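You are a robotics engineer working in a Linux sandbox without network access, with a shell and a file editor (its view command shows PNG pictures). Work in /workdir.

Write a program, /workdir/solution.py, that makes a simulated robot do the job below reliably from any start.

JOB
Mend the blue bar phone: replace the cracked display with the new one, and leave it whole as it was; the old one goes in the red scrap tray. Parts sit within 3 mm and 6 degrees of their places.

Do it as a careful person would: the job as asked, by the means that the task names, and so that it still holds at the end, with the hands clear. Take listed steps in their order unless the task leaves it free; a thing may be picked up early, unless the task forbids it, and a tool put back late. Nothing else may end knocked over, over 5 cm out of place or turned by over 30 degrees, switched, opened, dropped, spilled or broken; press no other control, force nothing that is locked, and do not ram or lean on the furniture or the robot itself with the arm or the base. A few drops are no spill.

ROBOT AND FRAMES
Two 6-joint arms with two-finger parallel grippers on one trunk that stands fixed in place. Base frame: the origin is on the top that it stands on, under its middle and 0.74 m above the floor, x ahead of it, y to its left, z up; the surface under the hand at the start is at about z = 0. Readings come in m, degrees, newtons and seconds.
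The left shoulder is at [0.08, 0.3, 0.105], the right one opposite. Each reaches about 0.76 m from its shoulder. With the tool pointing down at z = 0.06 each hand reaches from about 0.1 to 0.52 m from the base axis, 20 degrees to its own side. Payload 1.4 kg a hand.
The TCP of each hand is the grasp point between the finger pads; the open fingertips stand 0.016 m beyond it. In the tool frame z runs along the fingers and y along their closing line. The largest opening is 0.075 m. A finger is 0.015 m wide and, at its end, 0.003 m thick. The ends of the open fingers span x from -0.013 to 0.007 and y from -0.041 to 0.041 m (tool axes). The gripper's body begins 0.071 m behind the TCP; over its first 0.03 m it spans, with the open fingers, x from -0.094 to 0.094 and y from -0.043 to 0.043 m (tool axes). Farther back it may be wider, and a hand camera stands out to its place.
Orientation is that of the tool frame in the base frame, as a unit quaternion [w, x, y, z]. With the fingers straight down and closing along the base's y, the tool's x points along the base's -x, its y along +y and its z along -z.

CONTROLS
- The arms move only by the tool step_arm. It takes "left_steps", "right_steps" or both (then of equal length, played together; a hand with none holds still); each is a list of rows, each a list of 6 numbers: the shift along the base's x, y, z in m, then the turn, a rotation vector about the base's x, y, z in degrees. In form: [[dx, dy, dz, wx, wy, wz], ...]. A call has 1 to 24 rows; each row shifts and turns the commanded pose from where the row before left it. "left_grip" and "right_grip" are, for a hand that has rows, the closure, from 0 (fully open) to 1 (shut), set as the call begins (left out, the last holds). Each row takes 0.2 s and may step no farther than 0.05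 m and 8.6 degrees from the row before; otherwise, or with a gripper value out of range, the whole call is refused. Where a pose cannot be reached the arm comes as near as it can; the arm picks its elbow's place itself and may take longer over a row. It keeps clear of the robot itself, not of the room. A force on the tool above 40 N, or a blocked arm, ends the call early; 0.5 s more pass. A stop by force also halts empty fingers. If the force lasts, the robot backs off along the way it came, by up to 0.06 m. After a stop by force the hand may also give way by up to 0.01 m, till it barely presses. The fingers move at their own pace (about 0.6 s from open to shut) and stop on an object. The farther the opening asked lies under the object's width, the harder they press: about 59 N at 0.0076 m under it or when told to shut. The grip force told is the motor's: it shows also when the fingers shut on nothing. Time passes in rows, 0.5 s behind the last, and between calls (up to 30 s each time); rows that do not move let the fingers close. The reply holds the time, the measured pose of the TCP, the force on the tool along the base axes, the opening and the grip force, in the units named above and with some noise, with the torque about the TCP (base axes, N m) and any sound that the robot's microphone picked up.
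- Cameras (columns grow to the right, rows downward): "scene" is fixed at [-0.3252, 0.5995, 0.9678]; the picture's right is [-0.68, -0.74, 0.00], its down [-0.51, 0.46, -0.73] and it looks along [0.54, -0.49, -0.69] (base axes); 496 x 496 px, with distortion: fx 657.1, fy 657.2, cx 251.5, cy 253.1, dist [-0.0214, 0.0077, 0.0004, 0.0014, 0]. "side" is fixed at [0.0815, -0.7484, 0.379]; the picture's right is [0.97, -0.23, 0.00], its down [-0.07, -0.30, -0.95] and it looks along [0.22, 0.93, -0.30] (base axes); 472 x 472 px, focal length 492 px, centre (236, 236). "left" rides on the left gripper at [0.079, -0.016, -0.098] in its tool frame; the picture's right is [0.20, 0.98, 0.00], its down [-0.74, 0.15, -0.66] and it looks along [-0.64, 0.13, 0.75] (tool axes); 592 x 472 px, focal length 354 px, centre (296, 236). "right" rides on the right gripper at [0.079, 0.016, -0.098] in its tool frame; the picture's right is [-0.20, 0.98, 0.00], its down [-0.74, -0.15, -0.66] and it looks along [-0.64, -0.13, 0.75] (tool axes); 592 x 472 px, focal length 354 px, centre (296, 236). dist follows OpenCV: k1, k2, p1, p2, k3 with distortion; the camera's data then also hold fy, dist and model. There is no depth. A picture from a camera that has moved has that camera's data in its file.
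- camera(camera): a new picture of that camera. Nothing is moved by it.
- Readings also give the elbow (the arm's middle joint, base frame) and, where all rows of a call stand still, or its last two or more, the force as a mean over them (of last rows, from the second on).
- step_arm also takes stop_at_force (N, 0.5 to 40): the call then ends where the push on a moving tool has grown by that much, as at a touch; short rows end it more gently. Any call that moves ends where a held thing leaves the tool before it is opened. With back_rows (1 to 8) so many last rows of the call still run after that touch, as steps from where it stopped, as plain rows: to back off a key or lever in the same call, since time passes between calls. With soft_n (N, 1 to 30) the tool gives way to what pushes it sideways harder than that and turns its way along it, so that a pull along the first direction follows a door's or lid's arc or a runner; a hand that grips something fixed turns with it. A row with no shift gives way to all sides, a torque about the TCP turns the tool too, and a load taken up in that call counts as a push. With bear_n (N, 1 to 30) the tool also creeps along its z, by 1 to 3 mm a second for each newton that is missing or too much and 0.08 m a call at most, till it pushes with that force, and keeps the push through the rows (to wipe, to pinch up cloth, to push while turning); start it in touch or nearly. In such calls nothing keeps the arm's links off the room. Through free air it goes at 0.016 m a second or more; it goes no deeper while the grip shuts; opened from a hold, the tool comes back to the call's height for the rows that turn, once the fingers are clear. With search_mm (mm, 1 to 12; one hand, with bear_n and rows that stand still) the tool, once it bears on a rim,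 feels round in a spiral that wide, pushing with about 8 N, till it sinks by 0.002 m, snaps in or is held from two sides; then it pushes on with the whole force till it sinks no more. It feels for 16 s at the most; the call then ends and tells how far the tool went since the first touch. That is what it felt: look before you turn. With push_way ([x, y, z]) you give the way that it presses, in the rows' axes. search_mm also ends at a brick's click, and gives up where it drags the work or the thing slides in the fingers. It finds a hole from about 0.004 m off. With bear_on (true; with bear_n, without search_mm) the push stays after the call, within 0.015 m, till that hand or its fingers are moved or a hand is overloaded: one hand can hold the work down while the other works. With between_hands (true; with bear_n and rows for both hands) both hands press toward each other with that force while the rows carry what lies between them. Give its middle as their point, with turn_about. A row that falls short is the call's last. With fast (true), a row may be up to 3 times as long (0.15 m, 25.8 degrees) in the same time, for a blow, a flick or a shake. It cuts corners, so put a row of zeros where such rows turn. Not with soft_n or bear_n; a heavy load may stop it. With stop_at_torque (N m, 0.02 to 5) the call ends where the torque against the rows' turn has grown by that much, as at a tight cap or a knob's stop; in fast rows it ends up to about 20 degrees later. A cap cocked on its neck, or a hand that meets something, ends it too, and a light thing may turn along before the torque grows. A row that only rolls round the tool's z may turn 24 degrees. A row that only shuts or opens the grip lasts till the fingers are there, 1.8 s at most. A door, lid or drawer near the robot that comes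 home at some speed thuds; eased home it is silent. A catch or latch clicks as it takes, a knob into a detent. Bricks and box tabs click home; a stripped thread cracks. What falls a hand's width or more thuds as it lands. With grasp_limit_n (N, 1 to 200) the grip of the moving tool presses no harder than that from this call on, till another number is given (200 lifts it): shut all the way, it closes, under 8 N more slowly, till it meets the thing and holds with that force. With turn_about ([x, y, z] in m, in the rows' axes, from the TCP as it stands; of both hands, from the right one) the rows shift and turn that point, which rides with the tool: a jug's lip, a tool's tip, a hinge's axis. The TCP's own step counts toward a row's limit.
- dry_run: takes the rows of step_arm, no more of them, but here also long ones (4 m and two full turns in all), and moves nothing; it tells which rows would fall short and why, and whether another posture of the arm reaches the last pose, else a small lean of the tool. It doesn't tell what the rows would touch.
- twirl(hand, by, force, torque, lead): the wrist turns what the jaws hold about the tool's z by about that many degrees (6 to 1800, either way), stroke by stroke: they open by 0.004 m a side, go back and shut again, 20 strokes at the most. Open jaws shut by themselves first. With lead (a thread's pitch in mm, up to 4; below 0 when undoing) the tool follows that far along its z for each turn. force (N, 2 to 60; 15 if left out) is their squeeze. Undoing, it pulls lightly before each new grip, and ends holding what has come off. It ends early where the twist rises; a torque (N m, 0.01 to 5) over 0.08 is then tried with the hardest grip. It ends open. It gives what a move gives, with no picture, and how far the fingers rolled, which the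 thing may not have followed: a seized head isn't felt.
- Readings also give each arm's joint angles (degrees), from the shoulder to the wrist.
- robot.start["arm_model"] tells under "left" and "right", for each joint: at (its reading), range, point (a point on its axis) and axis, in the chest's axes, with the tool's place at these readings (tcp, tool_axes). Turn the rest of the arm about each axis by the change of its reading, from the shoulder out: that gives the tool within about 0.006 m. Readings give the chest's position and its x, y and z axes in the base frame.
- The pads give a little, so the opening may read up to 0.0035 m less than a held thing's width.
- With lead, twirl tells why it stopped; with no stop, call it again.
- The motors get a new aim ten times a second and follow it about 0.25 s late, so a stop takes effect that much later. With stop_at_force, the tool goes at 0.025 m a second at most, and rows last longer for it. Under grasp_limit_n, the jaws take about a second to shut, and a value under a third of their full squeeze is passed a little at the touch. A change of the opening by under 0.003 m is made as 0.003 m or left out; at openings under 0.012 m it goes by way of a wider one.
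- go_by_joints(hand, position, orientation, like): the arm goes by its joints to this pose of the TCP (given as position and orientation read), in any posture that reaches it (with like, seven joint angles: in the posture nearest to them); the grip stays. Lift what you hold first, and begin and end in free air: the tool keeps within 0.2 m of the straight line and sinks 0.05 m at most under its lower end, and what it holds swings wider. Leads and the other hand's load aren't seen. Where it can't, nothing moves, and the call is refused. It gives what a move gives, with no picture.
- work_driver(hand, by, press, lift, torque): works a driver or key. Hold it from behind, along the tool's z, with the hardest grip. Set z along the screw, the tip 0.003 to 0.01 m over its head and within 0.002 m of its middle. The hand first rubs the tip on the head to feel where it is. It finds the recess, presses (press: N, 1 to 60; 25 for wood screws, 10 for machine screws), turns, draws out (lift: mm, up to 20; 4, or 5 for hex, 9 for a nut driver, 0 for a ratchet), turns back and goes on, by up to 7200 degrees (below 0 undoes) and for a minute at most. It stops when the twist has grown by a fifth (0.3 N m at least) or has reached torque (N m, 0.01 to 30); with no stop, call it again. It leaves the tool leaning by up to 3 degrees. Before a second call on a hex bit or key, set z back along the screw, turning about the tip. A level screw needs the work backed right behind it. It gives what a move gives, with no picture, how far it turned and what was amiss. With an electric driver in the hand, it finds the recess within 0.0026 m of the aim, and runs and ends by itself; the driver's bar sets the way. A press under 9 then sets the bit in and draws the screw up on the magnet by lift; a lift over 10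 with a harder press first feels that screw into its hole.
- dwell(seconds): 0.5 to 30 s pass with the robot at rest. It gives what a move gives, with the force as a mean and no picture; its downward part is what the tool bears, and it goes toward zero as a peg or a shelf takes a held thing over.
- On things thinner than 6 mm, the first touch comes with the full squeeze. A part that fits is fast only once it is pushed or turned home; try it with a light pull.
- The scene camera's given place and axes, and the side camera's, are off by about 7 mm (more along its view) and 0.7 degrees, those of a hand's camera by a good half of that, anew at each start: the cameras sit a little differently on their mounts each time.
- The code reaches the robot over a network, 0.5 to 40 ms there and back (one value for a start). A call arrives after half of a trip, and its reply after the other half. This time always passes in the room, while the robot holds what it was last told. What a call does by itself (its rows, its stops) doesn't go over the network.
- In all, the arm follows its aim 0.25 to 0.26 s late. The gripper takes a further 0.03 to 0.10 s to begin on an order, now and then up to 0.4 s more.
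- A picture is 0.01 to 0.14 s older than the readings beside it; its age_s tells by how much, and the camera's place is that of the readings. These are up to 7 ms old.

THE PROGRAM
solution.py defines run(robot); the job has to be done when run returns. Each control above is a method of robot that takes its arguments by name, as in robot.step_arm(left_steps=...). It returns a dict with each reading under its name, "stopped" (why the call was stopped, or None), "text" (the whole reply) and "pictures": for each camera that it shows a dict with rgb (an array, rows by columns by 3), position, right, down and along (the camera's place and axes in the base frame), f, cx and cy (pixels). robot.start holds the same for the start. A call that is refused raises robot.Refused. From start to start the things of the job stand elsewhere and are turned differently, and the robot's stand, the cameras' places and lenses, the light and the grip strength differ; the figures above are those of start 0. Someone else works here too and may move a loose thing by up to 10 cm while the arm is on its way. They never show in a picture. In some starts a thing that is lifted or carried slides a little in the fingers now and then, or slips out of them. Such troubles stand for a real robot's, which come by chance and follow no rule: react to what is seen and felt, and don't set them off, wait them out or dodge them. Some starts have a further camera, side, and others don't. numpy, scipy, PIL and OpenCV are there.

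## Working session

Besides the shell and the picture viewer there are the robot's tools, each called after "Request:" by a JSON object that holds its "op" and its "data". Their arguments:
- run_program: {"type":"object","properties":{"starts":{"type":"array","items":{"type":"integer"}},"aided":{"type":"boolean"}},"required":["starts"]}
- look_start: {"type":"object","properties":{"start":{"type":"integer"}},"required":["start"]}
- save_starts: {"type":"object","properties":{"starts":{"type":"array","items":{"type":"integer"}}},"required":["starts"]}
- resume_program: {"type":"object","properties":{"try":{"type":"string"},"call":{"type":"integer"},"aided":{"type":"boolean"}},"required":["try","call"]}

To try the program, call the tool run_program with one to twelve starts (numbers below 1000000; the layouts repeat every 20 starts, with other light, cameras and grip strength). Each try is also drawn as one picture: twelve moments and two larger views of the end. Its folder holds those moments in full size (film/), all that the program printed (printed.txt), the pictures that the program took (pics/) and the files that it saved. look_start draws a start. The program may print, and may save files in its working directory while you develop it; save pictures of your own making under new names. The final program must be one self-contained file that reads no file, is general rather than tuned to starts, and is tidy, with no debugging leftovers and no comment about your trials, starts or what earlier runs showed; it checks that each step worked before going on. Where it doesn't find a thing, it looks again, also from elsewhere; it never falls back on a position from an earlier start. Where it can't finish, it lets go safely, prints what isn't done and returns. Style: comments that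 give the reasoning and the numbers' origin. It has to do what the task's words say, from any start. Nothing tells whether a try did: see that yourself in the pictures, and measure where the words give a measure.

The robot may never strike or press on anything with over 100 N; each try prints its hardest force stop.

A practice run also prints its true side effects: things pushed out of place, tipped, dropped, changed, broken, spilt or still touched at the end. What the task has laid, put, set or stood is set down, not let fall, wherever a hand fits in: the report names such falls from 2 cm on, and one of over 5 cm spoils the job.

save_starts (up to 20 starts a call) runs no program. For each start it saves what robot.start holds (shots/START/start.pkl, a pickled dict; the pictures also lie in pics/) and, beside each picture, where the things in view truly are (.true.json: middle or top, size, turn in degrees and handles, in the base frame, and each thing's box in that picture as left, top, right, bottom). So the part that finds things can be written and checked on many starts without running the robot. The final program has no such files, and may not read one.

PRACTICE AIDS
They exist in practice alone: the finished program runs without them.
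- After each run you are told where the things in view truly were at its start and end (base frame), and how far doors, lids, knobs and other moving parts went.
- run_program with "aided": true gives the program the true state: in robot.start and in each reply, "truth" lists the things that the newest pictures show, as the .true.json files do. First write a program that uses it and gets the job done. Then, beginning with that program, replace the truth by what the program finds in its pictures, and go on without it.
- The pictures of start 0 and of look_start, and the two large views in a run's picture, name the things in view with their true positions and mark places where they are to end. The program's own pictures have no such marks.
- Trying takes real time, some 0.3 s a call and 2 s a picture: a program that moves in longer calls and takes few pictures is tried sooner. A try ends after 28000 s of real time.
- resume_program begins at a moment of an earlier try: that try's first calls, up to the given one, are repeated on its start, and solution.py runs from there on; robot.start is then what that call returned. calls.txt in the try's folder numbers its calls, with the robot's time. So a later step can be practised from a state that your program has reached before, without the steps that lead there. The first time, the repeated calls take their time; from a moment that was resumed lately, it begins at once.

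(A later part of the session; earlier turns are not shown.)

```bash
cd /workdir/dev; cat src/e_bench.py
```

```text
# ---------------------------------------------------------------- where the things are

SURE, LIKELY = .95, .65     # shares of its edges that are found: a plain view gives 0.9 to 1, chance up to about 0.6

# Hand poses (x, y, z, yaw, pitch; mirrored for the right hand) from which the cameras cover all that the arms reach.
# They keep close to the robot, because nothing is known yet of what stands farther out.
TOURS = [[(190, 400, 145, 100, 0), (210, 380, 205, 45, -20), (240, 220, 175, 30, -10), (240, 120, 175, -10, -10),
          (240, 160, 205, -75, -20), (210, 130, 145, -135, 0), (210, 300, 145, -75, -10)],
         [(210, 380, 175, 60, -10), (240, 380, 205, 30, -20), (240, 300, 175, 60, -20), (180, 160, 145, 0, 0),
          (240, 220, 205, -45, -20), (240, 100, 205, -75, -20), (240, 300, 145, -75, -10)]]
PARKED = (190, 400, 145, 35, 0)
LANE = 215                  # at this x the gripper, which spans 103 mm all round, is clear of trunk and leaflets
ELBOW_ROOM = 195            # nearer to its own foot, a low hand meets the arm with its camera (by dry_run)
CRUISE = 90                 # an empty hand travels with its fingertips well above all that lies on the table
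# The foot of the trunk, the trunk and the feet of the arms, as measured in the pictures.
ROBOT = [(disc(0, 0, 104), 0, 88), (disc(0, 0, 44), 88, 999)] + [(disc(60, y, 90), 0, 150) for y in (-300, 300)]
MAP = np.array([250, 50, 0]), 300, 3        # middle, cells and cell size of the map of the table

# seen: the pose at which a thing appears in the picture; true: where it is, allowing for the camera's error.
Sighting = namedtuple('Sighting', 'score seen true freedom picture')


class Thing:
    """Something on the bench. It rides on its base: the table, another thing, or the arm that holds it."""

    def __init__(self, name, model, turns=(0,)):
        self.name, self.model, self.turns = name, model, turns      # turns at which it could be mistaken
        self.base, self.local, self.freedom, self.lost = None, pose(), LEVEL, True

    @property
    def pose(self):
        return self.base.pose @ self.local if self.base else self.local

    @property
    def stack(self):
        """This thing, the one that it rides on, and so on."""
        return [self] + getattr(self.base, 'stack', [])

    @property
    def anchor(self):
        """What to look for in order to know where this thing is: the lowest one that it is seated on."""
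        return self.base.anchor if self.freedom is FIXED and self.base.base else self

    @property
    def fallen(self):
        """Whether it lies where nobody has put it."""
        return self.freedom is ASKEW and not self.base.base

    def put(self, base, T, freedom):
        """Note that it is at T and rides on base."""
        self.base, self.local, self.freedom, self.lost = base, inv(base.pose) @ T, freedom, False


class Part(Thing):
    """A part of the phone.

    home, seat: what it belongs on, and its pose there; hover: from this height over the seat it may meet something;
    fit: how far aside and above the seat its corners may seem to be when it is in; snaps: whether it is pressed home;
    pinch: the point between the fingertips when it is held; force: of that grip;
    wall: x and width of the side wall beside its window, by which it can be taken as well.
    """

    def __init__(self, name, model, turns, home, seat, hover, fit, snaps, pinch, force, wall=None):
        super().__init__(name, model, turns)
        self.home, self.seat, self.hover, self.fit, self.snaps = home, seat, hover, np.array(fit), snaps
        self.pinch, self.force, self.best_pinch, self.wall = np.array(pinch, float), force, pinch[2], wall
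        self.misses = 0                                     # tries to take it that have failed in a row
        self.jolted = 0                                     # 1 after a fall, and less each time that it is put right

    @property
    def target(self):
        return self.home.pose @ self.seat

    def misfit(self, T):
        """How far aside, and how far above or below, its corners at T are from their places in the seat."""
        corners = np.array([(x, y, 0) for x in (-.5, .5) for y in (-.5, .5)]) * [*self.model.box[2:4], 0]
        miss = abs(apply(inv(self.target) @ T, corners) - corners)
        return np.array([miss[:, :2].max(), miss[:, 2].max()])

    def seated_at(self, T):
        """Once let go it may slide against its rim, which with the error of a picture makes up to 1.3 mm; but a
        piece that a fall has thrown onto the rim may seem only 0.8 mm off. A snap is surer than a picture."""
        play = 2 * self.fit if self.snaps else [1.3 - .55 * self.jolted, self.fit[1] + 1]
        return (self.misfit(T) < play).all()

    def retry(self, rise):
        """After a miss, aim the next grip a little higher or lower, but not ever farther."""
        self.pinch[2] = np.clip(self.pinch[2] + rise, self.best_pinch - 1, self.best_pinch + 1)

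    def footprint(self, margin):
        """Points that fill its underside and a margin round it."""
        x, y, length, width, radius = self.model.box
        return patch((x, y, length + 2 * margin, width + 2 * margin, radius + margin), 0, 3)

    def by_wall(self, grasp):
        """Whether this grasp is one by the side wall."""
        return self.wall and abs(grasp[1, 3]) > 15

    def width(self, grasp):
        """Its width between the fingers, with the tool at the pose grasp in its own frame."""
        return self.wall[1] if self.by_wall(grasp) else self.model.box[2 + int(abs(grasp[1, 1]) > .7)]


class Bench:
    """The arms and the things, and how the things are found."""

    def __init__(self, robot):
        self.robot, self.arms = robot, [Arm(robot, 'right'), Arm(robot, 'left')]
        self.out = set(self.arms)                           # the arms that are not parked
        self.table, self.phone, self.tray = Thing('table', None), Thing('phone', HOLDER, (0, 180)), Thing('tray', TRAY)
        self.table.lost = False
        # The fingertips have to stay above the rims of the seats, and above the housing under frame and cover. The
        # frame is held at its centre of mass, where the closing fingers jolt its loose pieces the least. Frame and
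        # cover need three times the grip of the 15 N that it may take to pull them off.
        self.old, self.new = (Part(name, model, (0, 90, 180, 270), self.phone, pose(24, 0, 16.3), 2, (.9, 1.8), False,
                                   (0, 0, 3), 22)
                              for name, model in (('cracked display', CRACKED), ('new display', WHOLE)))
        self.frame = Part('frame', FRAME, (0, 180), self.phone, pose(z=16.3), 6, (2, 3.5), True, (-8, 0, 2.3), 45,
                          (22, 7.8))
        self.cover = Part('cover', COVER, (0, 180), self.phone, pose(z=16.1), 7, (2, 3.5), True, (0, 0, 4.5), 45,
                          (-18, 8.4))
        self.pieces = [Part(name, model, (0,), self.frame, pose(x, 0, 6.5), 1.5, (.55, 2.5), False, (0, 0, 2.5), 15)
                       for name, model, x in (('keypad', KEYPAD, -36), ('call key strip', CALL_KEYS, -6),
                                              ('earpiece', EARPIECE, 52.1))]
        self.parts = [self.old, self.new, self.frame, self.cover, *self.pieces]
        self.things = [self.phone, self.tray, *self.parts]
        for part in self.parts:
            if part is not self.new:
                part.put(part.home, part.target, FIXED)
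        self.views = []                                     # from where things have been looked for
        # Until a picture shows it bare, the table counts as cluttered.
        self.clutter, self.evidence = np.full((2, MAP[1], MAP[1]), 1e-3)

    @property
    def held(self):
        return next((part for part in self.parts if part.base in self.arms), None)

    def others(self, thing):
        """The models and poses of the things whose places are known, but for this one and what rides on it."""
        return [(other.model, other.pose) for other in self.things
                if thing not in other.stack and not any(below.lost for below in other.stack)]

    def gap(self, points, thing=None):
        """How near these points come, sideways, to the robot and to the things but this one."""
        gaps = []
        for solids, T in [(ROBOT, pose())] + [(model.solids, T) for model, T in self.others(thing)]:
            local = apply(inv(T), points)
            gaps += [outside_solid(solid, local)[local[:, 2] < solid[2]].min(initial=99) for solid in solids]
        return min(gaps)

    def ground(self, points, thing):
        """How high the table or the things but this one come up under each of these points."""
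        heights = [np.zeros(len(points))]
        for model, T in self.others(thing):
            local = apply(inv(T), points)
            heights += [(points[:, 2] - local[:, 2] + solid[2]) * (outside_solid(solid, local) < 0)
                        for solid in model.solids]
        return np.max(heights, axis=0)

    def headroom(self, points, thing):
        """How far these points can come down before one of them touches."""
        return min(points[:, 2] - self.ground(points, thing))

    def resting(self, part, T):
        """How a part lies if it is let down at T: on the plane that is lowest at its middle and cuts into nothing."""
        points = part.footprint(-1)
        ground = self.ground(apply(levelled(T), points), part)
        along, across, height = linprog([0, 0, 1], -points - [0, 0, 1], -ground, bounds=(None, None)).x
        return at_height(levelled(T), height) @ twist(np.degrees(np.arctan([0, 0, 0, across, -along, 0])))

    # ------------------------------------------------------------ seeing

    def edges(self, picture, thing, T, doubtful=True, alone=False):
        """The edges that the picture should show of a thing at T and of the parts on it: with or without those that
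        are not known to be in their seats, and among the other things or alone."""
        parts, screens = [], [] if alone else self.others(thing)
        for rider in (other for other in self.things if thing in other.stack):
            local = inv(thing.pose) @ rider.pose
            screens.append((rider.model, T @ local))
            if doubtful or all(link.freedom is FIXED for link in rider.stack[:rider.stack.index(thing)]):
                parts.append((rider.model, local))
        return picture.in_view(parts, T, screens)

    def sighting(self, picture, thing, guess, freedom, start=None):
        """Fit a thing to a picture from a guess at its pose.

        Where it is seen differs from the guess partly because the thing is elsewhere, and partly because the camera
        is. The difference is shared out between them by their covariances, as in a Kalman filter.
        """
        R, lever = guess[:3, :3].T, guess[:3, 3] - picture.camera[:3, 3]
        J = np.block([[R, R @ np.radians(np.cross(np.eye(3), lever)).T], [0 * R, R]])
        own = np.diag(thing.model.leeway(freedom) ** 2)
        spread = own + (freedom is not HELD) * (J * picture.doubt ** 2) @ J.T
        start = guess if start is None else start
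        least = min(len(thing.model.points) / (5 if thing.model.tint else 3.5), 150)    # a glimpse proves nothing
        seen, score = picture.fit(self.edges(picture, thing, start), guess, spread, start, least=least)
        if score > .4:                                      # other edges may be in view from where the fit has got to
            edges = self.edges(picture, thing, seen, False)
            if thing.fallen:                                # it should lie on top: hidden edges count half as missed
                least = max(least, (len(edges) + len(self.edges(picture, thing, seen, False, True))) / 2)
            seen, score = picture.fit(edges, guess, spread, seen, (4, 3, 2, 2), least)
            score *= picture.bears_out(thing.model, seen, self.others(thing))
        step = offset(seen, guess)
        pull = np.linalg.solve(spread, step)
        if thing.freedom is ASKEW and thing.turns[1:] and abs(offset(seen, thing.pose)[5]) > 90:
            score -= .1                                     # a short fall hardly turns a thing round
        # A step that is larger than six degrees of freedom lead one to expect makes the match less credible.
        return Sighting(score - max(0, step @ pull - 6) / 200, seen, guess @ twist(own @ pull), freedom, picture)

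    def anywhere(self, picture, thing, middle, radius):
        """Sightings of what looks like a thing, turned any way, within radius of middle. The phone is told by its
        cover. What has fallen is sought at the heights of tray, holder and phone as well."""
        model, rise = (COVER, self.cover.seat[2, 3]) if thing is self.phone else (thing.model, 0)
        for z, freedom in [(0, LEVEL)] + [(z, ASKEW) for z in (5, 13, 21) if thing.freedom is ASKEW]:
            start = pose(*middle[:2], z + rise, bearing(thing.pose[:3, 0]))
            for T in picture.likely_poses(model.face, model.tint, start, radius, 180 if thing.turns[1:] else 90):
                T = at_height(T, z)
                if z == 0 and thing.freedom is ASKEW and self.headroom(apply(T, thing.footprint(-1)), thing) < -4:
                    continue                                # it cannot lie inside another thing
                for X in [T] + ([self.resting(thing, T)] if z else []):
                    yield max((self.sighting(picture, thing, X @ pose(yaw=turn), freedom) for turn in thing.turns),
                              key=lambda sighting: sighting.score)

    def nearby(self, picture, thing, radius):
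        """Sightings of a thing: where it should be, then as far off as the hand may err or a held part slide."""
        T, freedom = thing.pose, thing.freedom
        yield self.sighting(picture, thing, T, freedom)
        edges = self.edges(picture, thing, T)
        depth = min(5, 1.5 * thing.model.leeway(freedom)[2] + picture.doubt[2] * (freedom is not HELD))
        starts = [pose(z=z) @ T for z in (0, -depth, depth)]
        for guesses in zip(*(picture.likely_poses(edges, thing.model.tint, start, 40, 12) for start in starts)):
            for guess in guesses:
                yield self.sighting(picture, thing, guess, freedom)
        if radius:
            yield from self.anywhere(picture, thing, T[:3, 3], radius)

    def see(self, picture, thing, radius=0):
        """Find a thing in a picture just taken, and correct its pose and the hand's. Returns its score, or 0.

        With a radius it may also have been moved by that much.
        """
        def best_of(sightings, best=None):
            merit = lambda sighting: sighting.score - .05 * (sighting.freedom is ASKEW)
            while not (best and best.score > SURE) and (sighting := next(sightings, None)):
                best = max(best or sighting, sighting, key=merit)
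            return best

        first = best_of(self.nearby(picture, thing, radius))
        # A fit can catch on an edge beside the right one; small kicks along and about each axis free it.
        kicks = np.kron([[1], [-1]], np.diag([2, 2, 3, 4, 4, 3]))
        best = best_of((self.sighting(picture, thing, first.true, first.freedom, first.seen @ twist(kick))
                        for kick in kicks), first)
        if best.score < LIKELY:
            return 0
        if thing.freedom is not FIXED:
            level = at_height(best.true, thing.pose[2, 3] * (thing.freedom is LEVEL))
            thing.put(thing.base, level if best.freedom is LEVEL else best.true, best.freedom)
        correction, arm = thing.pose @ inv(best.seen), picture.arm
        arm.error, picture.camera = minus(correction @ arm.pose, arm.read), correction @ picture.camera
        if thing is self.phone or thing is self.frame:      # these are landmarks for what lies on or beside them
            picture.doubt = picture.doubt / 10
        return best.score

    def note(self, picture):
        """Enter into the map where a picture shows edges on the table; a near view outweighs the far ones."""
        points, pixels, slopes = picture.from_above(*MAP)
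        edges = np.clip((norm(slopes, axis=(0, 3)) - .06) / .1, 0, 1)
        weight = picture.shows(pixels) * (300 / norm(points - picture.camera[:3, 3], axis=2)) ** 4 / picture.doubt[0]
        self.clutter += weight * edges
        self.evidence += weight

    # ------------------------------------------------------------ getting about

    def reaches(self, arm, *goals):
        """Whether the robot itself finds that the tool can get to these poses, which lie close together. An arm that
        has yet to be parked does not count as in the way."""
        stops = self.way(arm, at_height(arm.pose, CRUISE), at_height(goals[0], CRUISE))
        stops = [arm.eased(T) for T in stops[::len(stops) // 12 + 1]] + list(goals)
        verdict = self.robot.dry_run(**arm.rows([plus(T, -arm.error) for T in stops])[0])['text']
        return 'fall short' not in verdict or 'other arm' in verdict and bool(self.out - {arm})

    def travel(self, arm, goal):
        """Go to a tool pose, or with a part in the hand to a place above it, with the other arm parked."""
        for other in self.out - {arm}:
            self.park(other)
        self.out.add(arm)
        self.route(arm, goal)

    def route(self, arm, goal):
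        """Go there, and make sure that the arm has arrived."""
        if arm.squeeze > 8 and not self.held:               # a step broke off with the fingers shut, maybe on something
            arm.grip(arm.width + 10)
        for _ in range(3):
            if self.held:
                stops = self.skim(arm, self.held, self.way(arm, arm.pose, goal))
            else:
                stops = self.way(arm, *(at_height(T, max(CRUISE, T[2, 3])) for T in (arm.pose, goal)))
            stops = [arm.eased(T) for T in stops] + [goal] * (not self.held)
            arm.move(*stops, pace=10 if self.held is self.frame else 25)    # its pieces lie loose
            if arm.strayed > 6:     # more than friction explains: the robot cuts steps by a little without a word
                arm.command = arm.read.copy()
            if norm(minus(arm.pose, stops[-1])) < 10:
                return
            # It has come up against a limit or against itself; toward the middle of its reach it is free again.
            arm.move(pose(z=8) @ arm.drawn_in(arm.pose, np.clip(apart(arm.pose, arm.foot) - 280, -25, 25)))
        raise Mishap(f'the {arm.side} arm fell short')

    @staticmethod
    def way(arm, start, goal):
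        """Stops from start to goal. What is tall stands at the back of the table, so the hand draws back before it
        goes sideways or turns."""
        def in_lane(T, x):
            x = max(x, arm.foot[0, 3] + np.sqrt(max(0, ELBOW_ROOM ** 2 - (T[1, 3] - arm.foot[1, 3]) ** 2)))
            X = pose(x - T[0, 3]) @ T
            return plus(X, [0, 0, 0, 0, 0, arm.heading(X)[0] - arm.heading(T)[0]])      # with the wrist as it was

        turn = abs(sum(arm.heading(start)) - sum(arm.heading(goal)))
        if apart(start, goal) < 70 and turn < 35:
            return [start, goal]
        far = abs(start[1, 3] - goal[1, 3]) > 130 or turn > 35
        x = LANE if far else max(LANE, min(start[0, 3], goal[0, 3]))
        first, last = in_lane(start, x), in_lane(goal, x)
        return [start, first, *(in_lane(T, x) for T in arm.line(first, last, 50)), goal]

    def skim(self, arm, part, stops):
        """The same way, but just high enough for the part to pass over everything, so that it comes to no harm
        should it slip. The hand errs by 3 mm where it last took its bearings, and the more the farther it goes."""
        way = stops[:1] + [T for A, B in zip(stops, stops[1:]) for T in arm.line(A, B, 25)]
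        points = apply(part.local, part.footprint(20))
        unseen = max(thing.model.top * thing.lost for thing in self.things)     # what is lost may be anywhere
        heights = np.array([T[2, 3] - min(self.headroom(P, part), P[:, 2].min() - unseen) + 6 + apart(T, way[0]) / 35
                            for T in way for P in [apply(T, points)]])
        along = np.cumsum([0] + [apart(A, B) for A, B in zip(way, way[1:])])
        return [at_height(T, max(heights - abs(along - s))) for T, s in zip(way, along)]       # slopes of 1 in 1

    @staticmethod
    def stance(arm, x, y, z, yaw, pitch):
        """A tool pose that is given for the left hand, for either hand."""
        return pose(x, arm.sign * y, z, arm.sign * yaw, pitch) @ DOWN

    def park(self, arm):
        self.route(arm, self.stance(arm, *PARKED))
        self.out.discard(arm)

    # ------------------------------------------------------------ searching

    def tour(self, views):
        """Pictures of the whole table, from both hands and from the fixed camera."""
        pictures = []
        for arm in self.arms:
            if arm in self.out:
                self.park(arm)
        for arm in self.arms:
            arm.grip(WIDE)
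            arm.error, own = np.zeros(6), []
            self.out.add(arm)
            for view in views:
                arm.move(self.stance(arm, *view))
                own.append(arm.photo())
            if not arm.calibrated:
                arm.calibrate(own)
            self.park(arm)
            pictures += own
        scene = self.robot.camera(camera='scene')['pictures']['scene']
        return pictures + [Picture(scene, camera_pose(scene))]

    def overviews(self, T, steep=False):
        """Arms and tool poses from which to see a place, from different sides, the easiest fresh ones first.

        A steep view is near, and has the place at the edge of the picture where the camera looks almost straight down.
        """
        options = []
        backs = (-36,) if steep else (40, 80, 120, 160, 200)
        for arm, yaw, back in itertools.product(self.arms, range(-180, 180, 20), backs):
            view = pose(*T[:2, 3], T[2, 3] + 48 if steep else 135, yaw) @ pose(-back) @ DOWN
            beyond = apply(view, BODY)[:, 0].max() - T[0, 3]            # toward the leaflets
            if (steep or view[0, 3] < max(240, T[0, 3] - 140)) and apart(view, arm.foot) > 150:
                cost = beyond / 40 if steep else abs(back - 110) / 60 + sum(apart(view, X) < 70 for X in self.views)
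                options.append((cost + arm.strain(view) + .3 * (arm not in self.out), arm, yaw, view))
        used = []
        for _, arm, yaw, view in sorted(options, key=lambda option: option[0]):
            if all(abs(wrap(yaw - other)) > 30 for other in used) and self.gap(apply(view, BODY)) > 20 \
                    and arm.slack(view) > 3 and self.reaches(arm, view):
                used.append(yaw)
                yield arm, view

    def pictures_of(self, T, count, steep=False):
        """Go and take pictures of a place, from up to so many sides."""
        for arm, view in itertools.islice(self.overviews(T, steep), count):
            self.travel(arm, view)
            if arm.width < WIDE - 3:
                arm.grip(WIDE)
            yield arm.photo()

    def spot(self, picture, thing, radius):
        """Like see, but with the hand's bearings taken first from a landmark that is near enough to be in the picture.
        A fallen thing may hide much of that, so both are looked at again once it is known what hides what."""
        for reach in (radius, 0)[:1 + (thing.freedom is ASKEW)]:
            for landmark in (self.phone, self.frame):
                known = landmark.base is self.table and landmark.freedom is not ASKEW and not landmark.lost
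                near = apart(thing.pose, landmark.pose) < 90 + 40 * thing.fallen
                if known and near and thing not in (landmark, self.phone) and self.see(picture, landmark):
                    break
            if not (score := self.see(picture, thing, reach)):
                break
            if thing.freedom is ASKEW:
                self.bed(thing, picture.camera[:3, 3])
        return score

    def bed(self, part, eye):
        """Make use of what a part may lie on. A small one lies where the line of sight comes down on something, give
        or take the rims on the frame, which are 1 mm high. With nothing under it, a part lies level on the table."""
        if part.model.small:
            T = levelled(part.pose) if norm(minus(part.pose, levelled(part.pose))) < 6 else part.pose
            ray, points = (T[:3, 3] - eye) / (eye[2] - T[2, 3]), part.footprint(-1)
            poses = (pose(*ray * drop) @ T for drop in itertools.count(-6, .15))
            part.put(part.base, next(X for X in poses if self.headroom(apply(X, points), part) < .5), ASKEW)
        if self.headroom(apply(at_height(part.pose, 99), part.footprint(2)), part) > 96:
            part.put(self.table, at_height(levelled(part.pose), 0), LEVEL)

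    def inspect(self, thing, T, radius, views):
        """Look for a thing near T, from up to so many sides. What has fallen has to be seen plainly, or twice."""
        thing.local, freedom, lacking = T, thing.freedom, .9 if thing.fallen else LIKELY
        for picture in self.pictures_of(T, views):
            self.views += [picture.arm.pose] * thing.fallen
            lacking -= self.spot(picture, thing, radius)
            if lacking <= 0:
                if self.cover.base is self.phone:           # later on, parts lie about that will not stay there
                    self.note(picture)
                return True
            thing.freedom = freedom
        thing.lost = True
        return False

    def identify(self, pictures, thing):
        """Take the place on which the most pictures agree, and make sure by a closer look.

        The leaflet shows the parts as well, but it stands upright, so its pictures seem to lie elsewhere in each view.
        """
        found, freedom = [], thing.freedom
        for picture in pictures:
            ahead = picture.camera[:3, 3] + 230 * unit(picture.camera[:3, 2] * [1, 1, 0])
            found += self.anywhere(picture, thing, *((ahead, 250) if picture.arm else (MAP[0], 450)))
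        found = [sighting for sighting in found if sighting.score > .5]
        for _ in range(3):
            if not found:
                return
            groups = [[other for other in found if apart(one.true, other.true) < 35] for one in found]
            group = max(groups, key=lambda group: sum((sighting.score - .5) ** 2 for sighting in group))
            found = [sighting for sighting in found if not any(sighting is member for member in group)]
            best = max(group, key=lambda sighting: sighting.score)
            steps = [minus(sighting.true, best.true) for sighting in group]
            thing.put(self.table, plus(best.true, np.mean([s for s in steps if abs(s[5]) < 20], 0)),
                      FIXED if thing is self.phone else freedom)    # from now on everything is reckoned from the phone
            if self.inspect(thing, thing.pose, 0 if thing is self.phone else 45, 2):
                return
            thing.freedom = freedom

    def search(self, *things):
        """Search the whole table, and if need be again from other places."""
        pictures = []
        for views in TOURS:
            pictures += self.tour(views)
            for thing in things:
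                if thing.lost:
                    self.identify(pictures, thing)
            missing = ([thing.name for thing in things if thing.lost]
                       + [arm.side + ' fingers' for arm in self.arms if not arm.calibrated])
            if not missing:
                return pictures
        raise Failure('could not make out the ' + ' or the '.join(missing))
```

```bash
cd /workdir/dev; cat src/b_models.py src/c_vision.py; cat sum.sh; ./sum.sh 046_start111 | head -80
```

```text
# ---------------------------------------------------------------- what the things look like

# How the inside of an outline differs from what lies round it, as weights on red, green and blue. Shiny things
# and edges against an unknown ground may differ either way.
ANY, LIGHT, DARK = (0, 0, 0), (.33, .34, .33), (-.33, -.34, -.33)
RED, BLUE, GREEN, TINTED = (1, 0, -1), (-1, 0, 1), (-.5, 1, -.5), (-.5, 0, -.5)
# The foot of a wall shows only on the side that faces the camera, that of a low wall only if it does so well; a top
# edge in one colour shows only on the far side. These are the limits for the cosine of the wall to the line of sight.
ALL, NEAR, NEAR_TALL, FAR = 0, .15, .001, -.02

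# How far a thing may be from where it is thought to be: standard deviations along and about its own axes.
FIXED = np.zeros(6)
LEVEL = np.array([12, 12, 0, 0, 0, 10])     # it lies flat
ASKEW = np.array([10, 10, 8, 8, 8, 10])     # it may lie on something
HELD = np.array([2, 2, 2, 3, 3, 3])


class Model:
    """Edges (box, height, contrast, side) to look for, and solids (box, bottom, top, holes...) that hide things.

    Where edges alone could mislead, there are also patches (points, test of their colours) and a tint (test of each
    pixel) to search by. The origin lies under the middle of the thing, x points to the phone's display end.
    """

    def __init__(self, top, edges, solids, patches=(), tint=None, spacing=1.6):
        rows = []
        for box, z, contrast, side in edges:
            rows += [(*p, z, *n, 0, *contrast, side) for p, n in zip(*outline(box, spacing))]
        self.points, self.normals, self.contrast, side = np.split(np.array(rows, float), [3, 6, 9], axis=1)
        self.tangents, self.side = np.cross([0, 0, 1], self.normals), side[:, 0]
        self.top, self.solids, self.box, self.patches, self.tint = top, solids, solids[0][0], patches, tint
        self.small = self.box[2] < 40
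        self.face = np.c_[self.points, self.tangents][abs(self.points[:, 2] - top) < 2.5]   # alike from every side

    def leeway(self, freedom):
        """The part of a freedom that a picture can decide. Of a small thing it tells the distance too poorly, and
        tilt and turn only roughly: in the hand the fingers settle those better."""
        long, wide = np.minimum(np.divide(self.box[2:4], 35), 1) ** 2
        turning = (.01, .01, .1) if freedom is HELD else (wide, long, 1)
        return freedom * [1, 1, .01, *turning] if self.small else freedom

    def hides(self, points, eye):
        """Which points lie behind this thing, or within a millimetre of its silhouette, as seen from eye."""
        hidden = np.zeros(len(points), bool)
        for box, bottom, top, *holes in self.solids:
            rise = np.maximum(np.linspace(bottom, top, 4)[:, None] - points[:, 2], 0)
            crossings = points + (eye - points) * (rise / (eye[2] - points[:, 2]))[..., None]
            margin = np.clip(rise - 1, -.2, 1)
            through = [(outside(hole, crossings) < -margin).all(0) for hole in holes]
            hidden |= ((outside(box, crossings) < margin) & (rise > .3)).any(0) & ~np.any(through, axis=0)
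        return hidden


def disc(x, y, diameter):
    return x, y, diameter, diameter, diameter / 2


def ring(box, z, spacing=4):
    """Points along the outline of a box."""
    return np.insert(outline(box, spacing)[0], 2, z, axis=1)


def patch(box, z, spacing):
    """Rows of points that fill a box."""
    points = grid(np.array([*box[:2], z]), int(max(box[2:4]) / spacing) | 1, spacing).reshape(-1, 3)
    return points[outside(box, points) < 0]


def is_red(rgb):
    """The tray's red is 1.5 to 2.4 times its green and blue; on the grey and blue bench that ratio is 1 at most."""
    return rgb[..., 0] > 1.25 * rgb[..., 1:].max(-1)


def is_green(rgb):
    return rgb[..., 1] > 1.1 * rgb[..., ::2].max(-1)


def is_yellow(rgb):
    """The earpiece's pad has about twice as much red and green as blue, but only 1.25 times when it is overexposed."""
    return (rgb[..., :2].min(-1) > 1.2 * rgb[..., 2]) & (rgb[..., 0] < 1.4 * rgb[..., 1])       # and it is not orange


def roughness(rgb):
    """The share of abrupt changes along rows of points: over 0.38 on cracked glass, under 0.14 on whole glass."""
    return np.mean(abs(np.diff(np.log(rgb[:, 1].clip(0) + 10), 2)) > .12)


# All sizes were measured by triangulation, from hand-camera pictures of the parts taken from many sides.
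PLATE, HOUSING = (0, 0, 149, 99.65, 5.9), (0, 0, 126, 55.7, 10.1)
RAILS = [(0, y, 59.9, 11.1, 2.7) for y in (-34.8, 34.8)]
RIM_OUT, RIM_IN = (24, 0, 47.4, 43.75, 1), (24, 0, 44.9, 41, .5)      # the low white rim round the display's seat
HOLDER = Model(
    8.5,
    [(PLATE, 7.6, ANY, ALL), (HOUSING, 8.8, DARK, NEAR), ((0, 0, 122.8, 52.6, 8.6), 16.3, GREEN, ALL),
     (RIM_OUT, 17.6, LIGHT, FAR), (RIM_IN, 17.6, DARK, NEAR)]
    + [(disc(x, y, 5.9), 9.2, LIGHT, ALL) for x in (-66.2, 66.2) for y in (-42.2, 42.2)]
    + [(rail, z, RED, side) for rail in RAILS for z, side in ((13.2, FAR), (8.6, NEAR))]
    + [(disc(-50.2 + 10.41 * i, y, 6.1), 16.2, LIGHT, ALL) for i in range(5) for y in (-13.6, 0, 13.6)],
    [(PLATE, 0, 7.6), (HOUSING, 8, 16.2)] + [(rail, 8, 13.2) for rail in RAILS])

PANEL = (0, 0, 43.9, 39.6, .5)
GLASS, STRIP = (2.3, 0, 35.9, 36.1, .5), (-19.35, 0, 3.5, 27.1, .5)   # the orange strip marks the keypad end
WHOLE, CRACKED = (Model(5.3, [(PANEL, 5.3, LIGHT, ALL), (GLASS, 5.3, TINTED, ALL), (STRIP, 5.3, RED, ALL)],
                        [(PANEL, 0, 5.3)], [(patch((2.3, 0, 30, 30, 0), 5.3, 2), test)])
                  for test in (lambda rgb: roughness(rgb) < .3, lambda rgb: roughness(rgb) > .17))

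STEEL, WINDOW = (0, 0, 118.6, 51.35, 6.3), (25.6, 0, 35.5, 35.7, 1)
FRAME = Model(6.35, [(STEEL, 6.35, ANY, ALL), (STEEL, 0, ANY, NEAR), (WINDOW, 6.35, ANY, NEAR)],
              [(STEEL, 0, 6.35, WINDOW)],
              # The bare housing has much the same outline, but it is green.
              [(ring((0, 0, 114, 47, 4), 6.35), lambda rgb: is_green(rgb).mean() < .4)])

MAT = (0, 0, 37.7, 41.8, 2)
KEYPAD = Model(6.4, [((-12.48 + 9.03 * i, y, 7.68, 11.71, 2.55), 6.4, LIGHT, FAR)
                     for i in range(4) for y in (-13.08, 0, 13.08)] + [(MAT, .5, ANY, NEAR)],
               [(MAT, 0, 4.4), ((1, 0, 35, 38, 2), 4.4, 6.4)])
BAND = (0, 0, 14.7, 41.8, 2)
CALL_KEYS = Model(6.4, [((-1, y, 10.6, 10.7, 2.55), 6.4, LIGHT, FAR) for y in (-13.57, 13.57)]
                  + [((-1, 0, 11.7, 13.65, 2.55), 6.4, LIGHT, FAR), (disc(-.6, -13.6, 4.46), 6.4, RED, ALL),
                     (disc(-.6, 13.6, 4.46), 6.4, GREEN, ALL), (BAND, 4.5, ANY, FAR), (BAND, .5, ANY, NEAR)],
                  [(BAND, 0, 4.4), ((-1, 0, 12, 38, 2), 4.4, 6.4)])
BLOCK = (0, 0, 8.1, 19.8, 2)
EARPIECE = Model(4.5, [(BLOCK, .5, DARK, NEAR), ((0, 0, 5.2, 15.5, 2.1), 4.5, RED, ALL)], [(BLOCK, 0, 3.3)],
                 [(patch((0, 0, 3, 13, 0), 4.5, 1), lambda rgb: is_yellow(rgb).mean() > .6),
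                  # The labels on the holders are yellow too, but larger.
                  (ring((0, 0, 12, 24, 4), 2, 1.5), lambda rgb: is_yellow(rgb).mean() < .35)], is_yellow, 1)

SHELL, KEY_WINDOW, LENS = (0, 0, 126, 56.1, 10.7), (-26.9, 0, 53.7, 39.3, 3), (25.96, 0, 37.9, 38, 3.3)
COVER = Model(12.4, [(SHELL, 12.4, ANY, FAR), (SHELL, 0, BLUE, NEAR), ((25.96, 0, 44.5, 44.6, 5.5), 12.7, RED, ALL),
                     (LENS, 12.7, DARK, ALL), (KEY_WINDOW, 12.4, RED, NEAR)], [(SHELL, 0, 12.4, KEY_WINDOW, LENS)])

BIN, BIN_WALL, BIN_IN = (0, 0, 100, 75, 6), (0, 0, 98, 73, 5), (0, 0, 95, 70, 3.5)
TRAY = Model(20, [(BIN, 19.5, RED, FAR), (BIN, 0, RED, NEAR_TALL)],
             [(BIN_WALL, 0, 20, BIN_IN), (BIN_WALL, 0, 4)],
             [(patch((0, 0, 85, 60, 0), 4, 5), lambda rgb: is_red(rgb).mean() > .6),
              # The other job's pressure plate is as red, but larger.
              (ring((0, 0, 116, 91, 14), 0), lambda rgb: is_red(rgb).mean() < .2)],
             is_red)


# ---------------------------------------------------------------- pictures

FEW = 20                    # fewer edge points than this could match anything


def camera_pose(data):
    T = pose(*np.multiply(data['position'], 1000))
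    T[:3, :3] = Rotation.from_matrix(np.transpose([data['right'], data['down'], data['along']])).as_matrix()
    return T


class Picture:
    """A picture with the pose of its camera. Edge sets are arrays of rows (point, tangent, contrast)."""

    def __init__(self, data, camera, arm=None):
        self.camera, self.arm = camera, arm
        self.doubt = np.repeat([5, 2.5] if arm else [7, .7], 3)     # error of the camera's pose, by the robot's data
        self.rgb = cv2.GaussianBlur(data['rgb'].astype(np.float32), (0, 0), .7)
        self.focal = np.array([data['f'], data.get('fy', data['f'])])
        self.centre = np.array([data['cx'], data['cy']])
        self.mask = np.zeros(self.rgb.shape[:2], np.uint8)

    def project(self, points):
        P = apply(inv(self.camera), points)
        return P[..., :2] / np.maximum(P[..., 2:], 1) * self.focal + self.centre

    def sample(self, pixels):
        return cv2.remap(self.rgb, pixels.astype(np.float32), None, cv2.INTER_CUBIC, borderMode=cv2.BORDER_REPLICATE)

    def shows(self, pixels):
        """Which pixels lie within the picture and off the gripper."""
        inside = ((pixels > 3) & (pixels < np.subtract(self.mask.shape[::-1], 4))).all(-1)
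        index = np.where(inside[..., None], pixels, 0).round().astype(int)
        return inside & (self.mask[index[..., 1], index[..., 0]] == 0)

    def visible(self, rows, T, screens):
        """Those rows whose points, given in the frame of T, are in the picture and behind no screen (model, pose)."""
        rows = rows[self.shows(self.project(apply(T, rows[:, :3])))]
        for model, X in screens:
            rows = rows[~model.hides(apply(inv(X) @ T, rows[:, :3]), apply(inv(X), self.camera[:3, 3]))]
        return rows

    def bears_out(self, model, T, screens):
        """Whether the patches of a model at T look as they should, as far as they are in view."""
        patches = [(self.visible(points, T, [*screens, (model, T)]), test) for points, test in model.patches]
        return all(len(points) < FEW or test(self.sample(self.project(apply(T, points))[None])[0])
                   for points, test in patches)

    def in_view(self, parts, T, screens):
        """The edges of parts (model, pose on T) that this picture should show, in the frame of T."""
        eye, edges = self.camera[:3, 3], []
        for model, local in parts:
            facing = (unit(apply(inv(T @ local), eye) - model.points) * model.normals).sum(1)
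            keep = (facing - model.side) * model.side >= 0
            edges.append(np.c_[apply(local, model.points), model.tangents @ local[:3, :3].T, model.contrast][keep])
        return self.visible(np.concatenate(edges), T, screens)

    def trace(self, edges, T, reach):
        """Look across each edge, reach pixels to both sides, for the best step of the expected contrast.

        Returns where it lies, the direction across it, and a weight that is 0 where there is none.
        """
        pixels = self.project(apply(T, edges[:, :3]))
        along = unit(self.project(apply(T, edges[:, :3] + .1 * edges[:, 3:6])) - pixels)
        across = np.c_[-along[:, 1], along[:, 0]]
        s = np.arange(-reach - 1.5, reach + 1.6, .5)
        lines = pixels[:, None] + s[:, None] * across[:, None]
        profile = sum(self.sample(lines + k * along[:, None]) for k in (-1, 0, 1)) / 3
        step, mean, s = profile[:, :-4] - profile[:, 4:], (profile[:, :-4] + profile[:, 4:]) / 2, s[3:-3]
        # Steps count relative to the brightness (kept off zero), so that light and colour cast do not matter.
        level, contrast = mean.mean(2) + 25, edges[:, None, 6:]
        size = np.where(contrast.any(2), (step / (mean + 15) * contrast).sum(2) * level, norm(step, axis=2) / 3 ** .5)
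        before, here, after, strength = size[:, :-2], size[:, 1:-1], size[:, 2:], (size / level)[:, 1:-1]
        peak = (here >= before) & (here > after) & (strength > .035)        # above the grain
        merit = peak * np.sqrt(np.clip(strength, 0, .3)) * np.exp(-(s / reach) ** 2)
        best = np.arange(len(edges)), merit.argmax(1)
        a, b, c = before[best], here[best], after[best]
        shift = s[best[1]] + .5 * np.clip((a - c) / (2 * (a - 2 * b + c) - 1e-9), -.5, .5)
        return pixels + shift[:, None] * across, across, peak[best] * np.clip(strength[best] / .15, 0, 1)

    def fit(self, edges, prior, spread, start=None, reaches=(7, 5, 4, 3, 2.5, 2, 2), least=0):
        """Move a pose until its edges lie on those of the picture; spread is the covariance of the prior pose.

        Returns the pose and the share of the edges (or of least, if they are fewer) that were found within a pixel.
        """
        T, firmness = prior if start is None else start, inv(spread)
        if len(edges) < FEW:
            return T, 0.
        for reach in reaches:
            found, across, weight = self.trace(edges, T, reach)
            for _ in range(3):
                C = inv(self.camera) @ T
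                P = apply(C, edges[:, :3])
                miss = ((self.project(apply(T, edges[:, :3])) - found) * across).sum(1)
                slope = across * self.focal / P[:, 2:]
                slope = np.c_[slope, -(slope * P[:, :2]).sum(1) / P[:, 2]] @ C[:3, :3]
                J = np.c_[slope, np.radians(np.cross(edges[:, :3], slope))]
                # Wrong matches fade out, ever more strictly as the reach shrinks.
                w = weight / (1 + (miss / (.22 * reach)) ** 2) ** 2 / (.3 * reach) ** 2
                T = T @ twist(-np.linalg.solve(J.T * w @ J + firmness, J.T * w @ miss + firmness @ offset(T, prior)))
        return T, np.sum((weight > 0) & (abs(miss) < 1)) / max(len(edges), least)

    def from_above(self, middle, cells, cell):
        """The level plane through middle, seen from above: the points, where they lie in the picture, and the
        change of the logarithmic colours from cell to cell along x and y."""
        points = grid(middle, cells, cell)
        pixels = self.project(points)
        colours = cv2.GaussianBlur(np.log(np.maximum(self.sample(pixels), 0) + 20), (0, 0), .6)
        return points, pixels, np.gradient(colours, axis=(0, 1))

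    def likely_poses(self, edges, tint, T, radius, span):
        """The poses, shifted level from T by up to radius and turned by up to span degrees, at which the edges best
        match the picture: their directions are correlated with those in the view from above, at each turn."""
        if len(edges) < FEW:
            return []
        cell, half = 1.5, norm(edges[:, :2], axis=1).max()
        middle = np.r_[T[:2, 3], np.median(apply(T, edges[:, :3])[:, 2])]
        cells = fft.next_fast_len(int(2 * (radius + half) / cell))
        points, pixels, (dx, dy) = self.from_above(middle, cells, cell)
        # Doubling the angle makes both senses of an edge alike; dividing by the strength makes faint ones count.
        tensor = np.dstack([(dx * dy).mean(2) * 2, (dx * dx - dy * dy).mean(2), (dx * dx + dy * dy).mean(2)])
        tensor = cv2.GaussianBlur(tensor, (0, 0), 1)
        field = -(tensor[..., 1] + 1j * tensor[..., 0]) / (tensor[..., 2] + .03 ** 2) * self.shows(pixels)
        if tint:
            field *= cv2.dilate(tint(self.sample(pixels)).astype(np.uint8), np.ones((5, 5)))
        spectrum, eye = fft.fft2(field.astype(np.complex64)), self.camera[:3, 3]
        best, turns = np.zeros((cells, cells), np.float32), np.zeros((cells, cells))
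        for yaw in np.linspace(-span, span, 1 + 2 * round(np.radians(span) * half / 4)):    # 4 mm at the corners
            X, template = plus(T, [0, 0, 0, 0, 0, yaw]), np.zeros((cells, cells), np.complex64)
            rays = apply(X, edges[:, :3]) - eye
            places = eye + rays * (middle[2] - eye[2]) / rays[:, 2:] - middle       # where they appear on the plane
            index = (places[:, :2] / cell).round().astype(int) % cells
            np.add.at(template, tuple(index.T), (edges[:, 3:6] @ X[:3, :3].T @ [1, 1j, 0]) ** 2)
            match = fft.ifft2(spectrum * fft.fft2(template).conj()).real / len(edges)
            turns[match > best] = yaw
            best = np.maximum(best, match)
        peaks = best == cv2.dilate(best, np.ones((15, 15) if radius > 60 else (3, 3)))
        best *= peaks & (norm(points - middle, axis=2) < radius)
        order = np.unravel_index(np.argsort(-best, axis=None)[:4], best.shape)
        return [plus(T, [*points[i, j] - middle, 0, 0, turns[i, j]]) for i, j in zip(*order) if best[i, j] > .1]


#!/bin/sh
# one line per step
for d in "$@"; do echo "== $d"; F=/workdir/runs/$d/log.txt; grep -v 'would fall' $F | grep 'INJECT\|MISHAP\|judge\|!!\|^ *[0-9]* *[0-9]* \(pick\|lay\|insert\|push_home\|tour\|inspect\|check\)' | grep -v 'injected' | sed 's/TRUE rel//; s/call key strip/strip/; s/ z \[0\.\([0-9]*\),.*/ z\1/' | cut -c1-5,11-130 | awk '{$1=$1};1' | awk 'NR>7' ; done
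== 046_start111
93 pick right frame (-8 0 18.3 y0 t0.0)
113 !! None ['heard: pop']
115 lay right frame table (319 -226 0.0 y-2 t0.0)
133 pick right cracked display (-3 0 19.6 y0 t10.0)
152 lay right cracked display tray (319 122 4.0 y45 t0.0)
158 MISHAP something is in the way of the cracked display
159 lay right cracked display tray (314 126 4.0 y71 t0.0)
162 !! None ["right hand out of reach, approached as far as the arm can: row 2 (row 2: the arm can't take that pose from
163 !! None ['right hand out of reach, approached as far as the arm can: row 1 (row 1: joint 4 at its end (1 is at the s
163 MISHAP the right arm is at the end of its reach
164 lay right cracked display tray (312 117 4.0 y-19 t0.0)
196 pick left new display (-0 0 19.0 y0 t0.0)
249 lay left new display table (253 38 0.0 y-54 t0.0)
265 pick right new display (-0 -0 19.0 y90 t0.0)
284 insert right new display
306 check new display
310 judge new display phone [0.0 0.0 0.0] tilt 0 z016
312 pick right frame (-8 0 18.3 y0 t0.0)
328 insert right frame
350 !! None ['heard: snap']
355 judge frame phone [0.0 0.0 0.0] tilt 0 z016
357 pick right cover (-0 0 20.5 y0 t0.0)
387 insert right cover
417 !! None ['heard: snap']
422 judge cover phone [0.0 0.0 0.0] tilt 0 z016
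```

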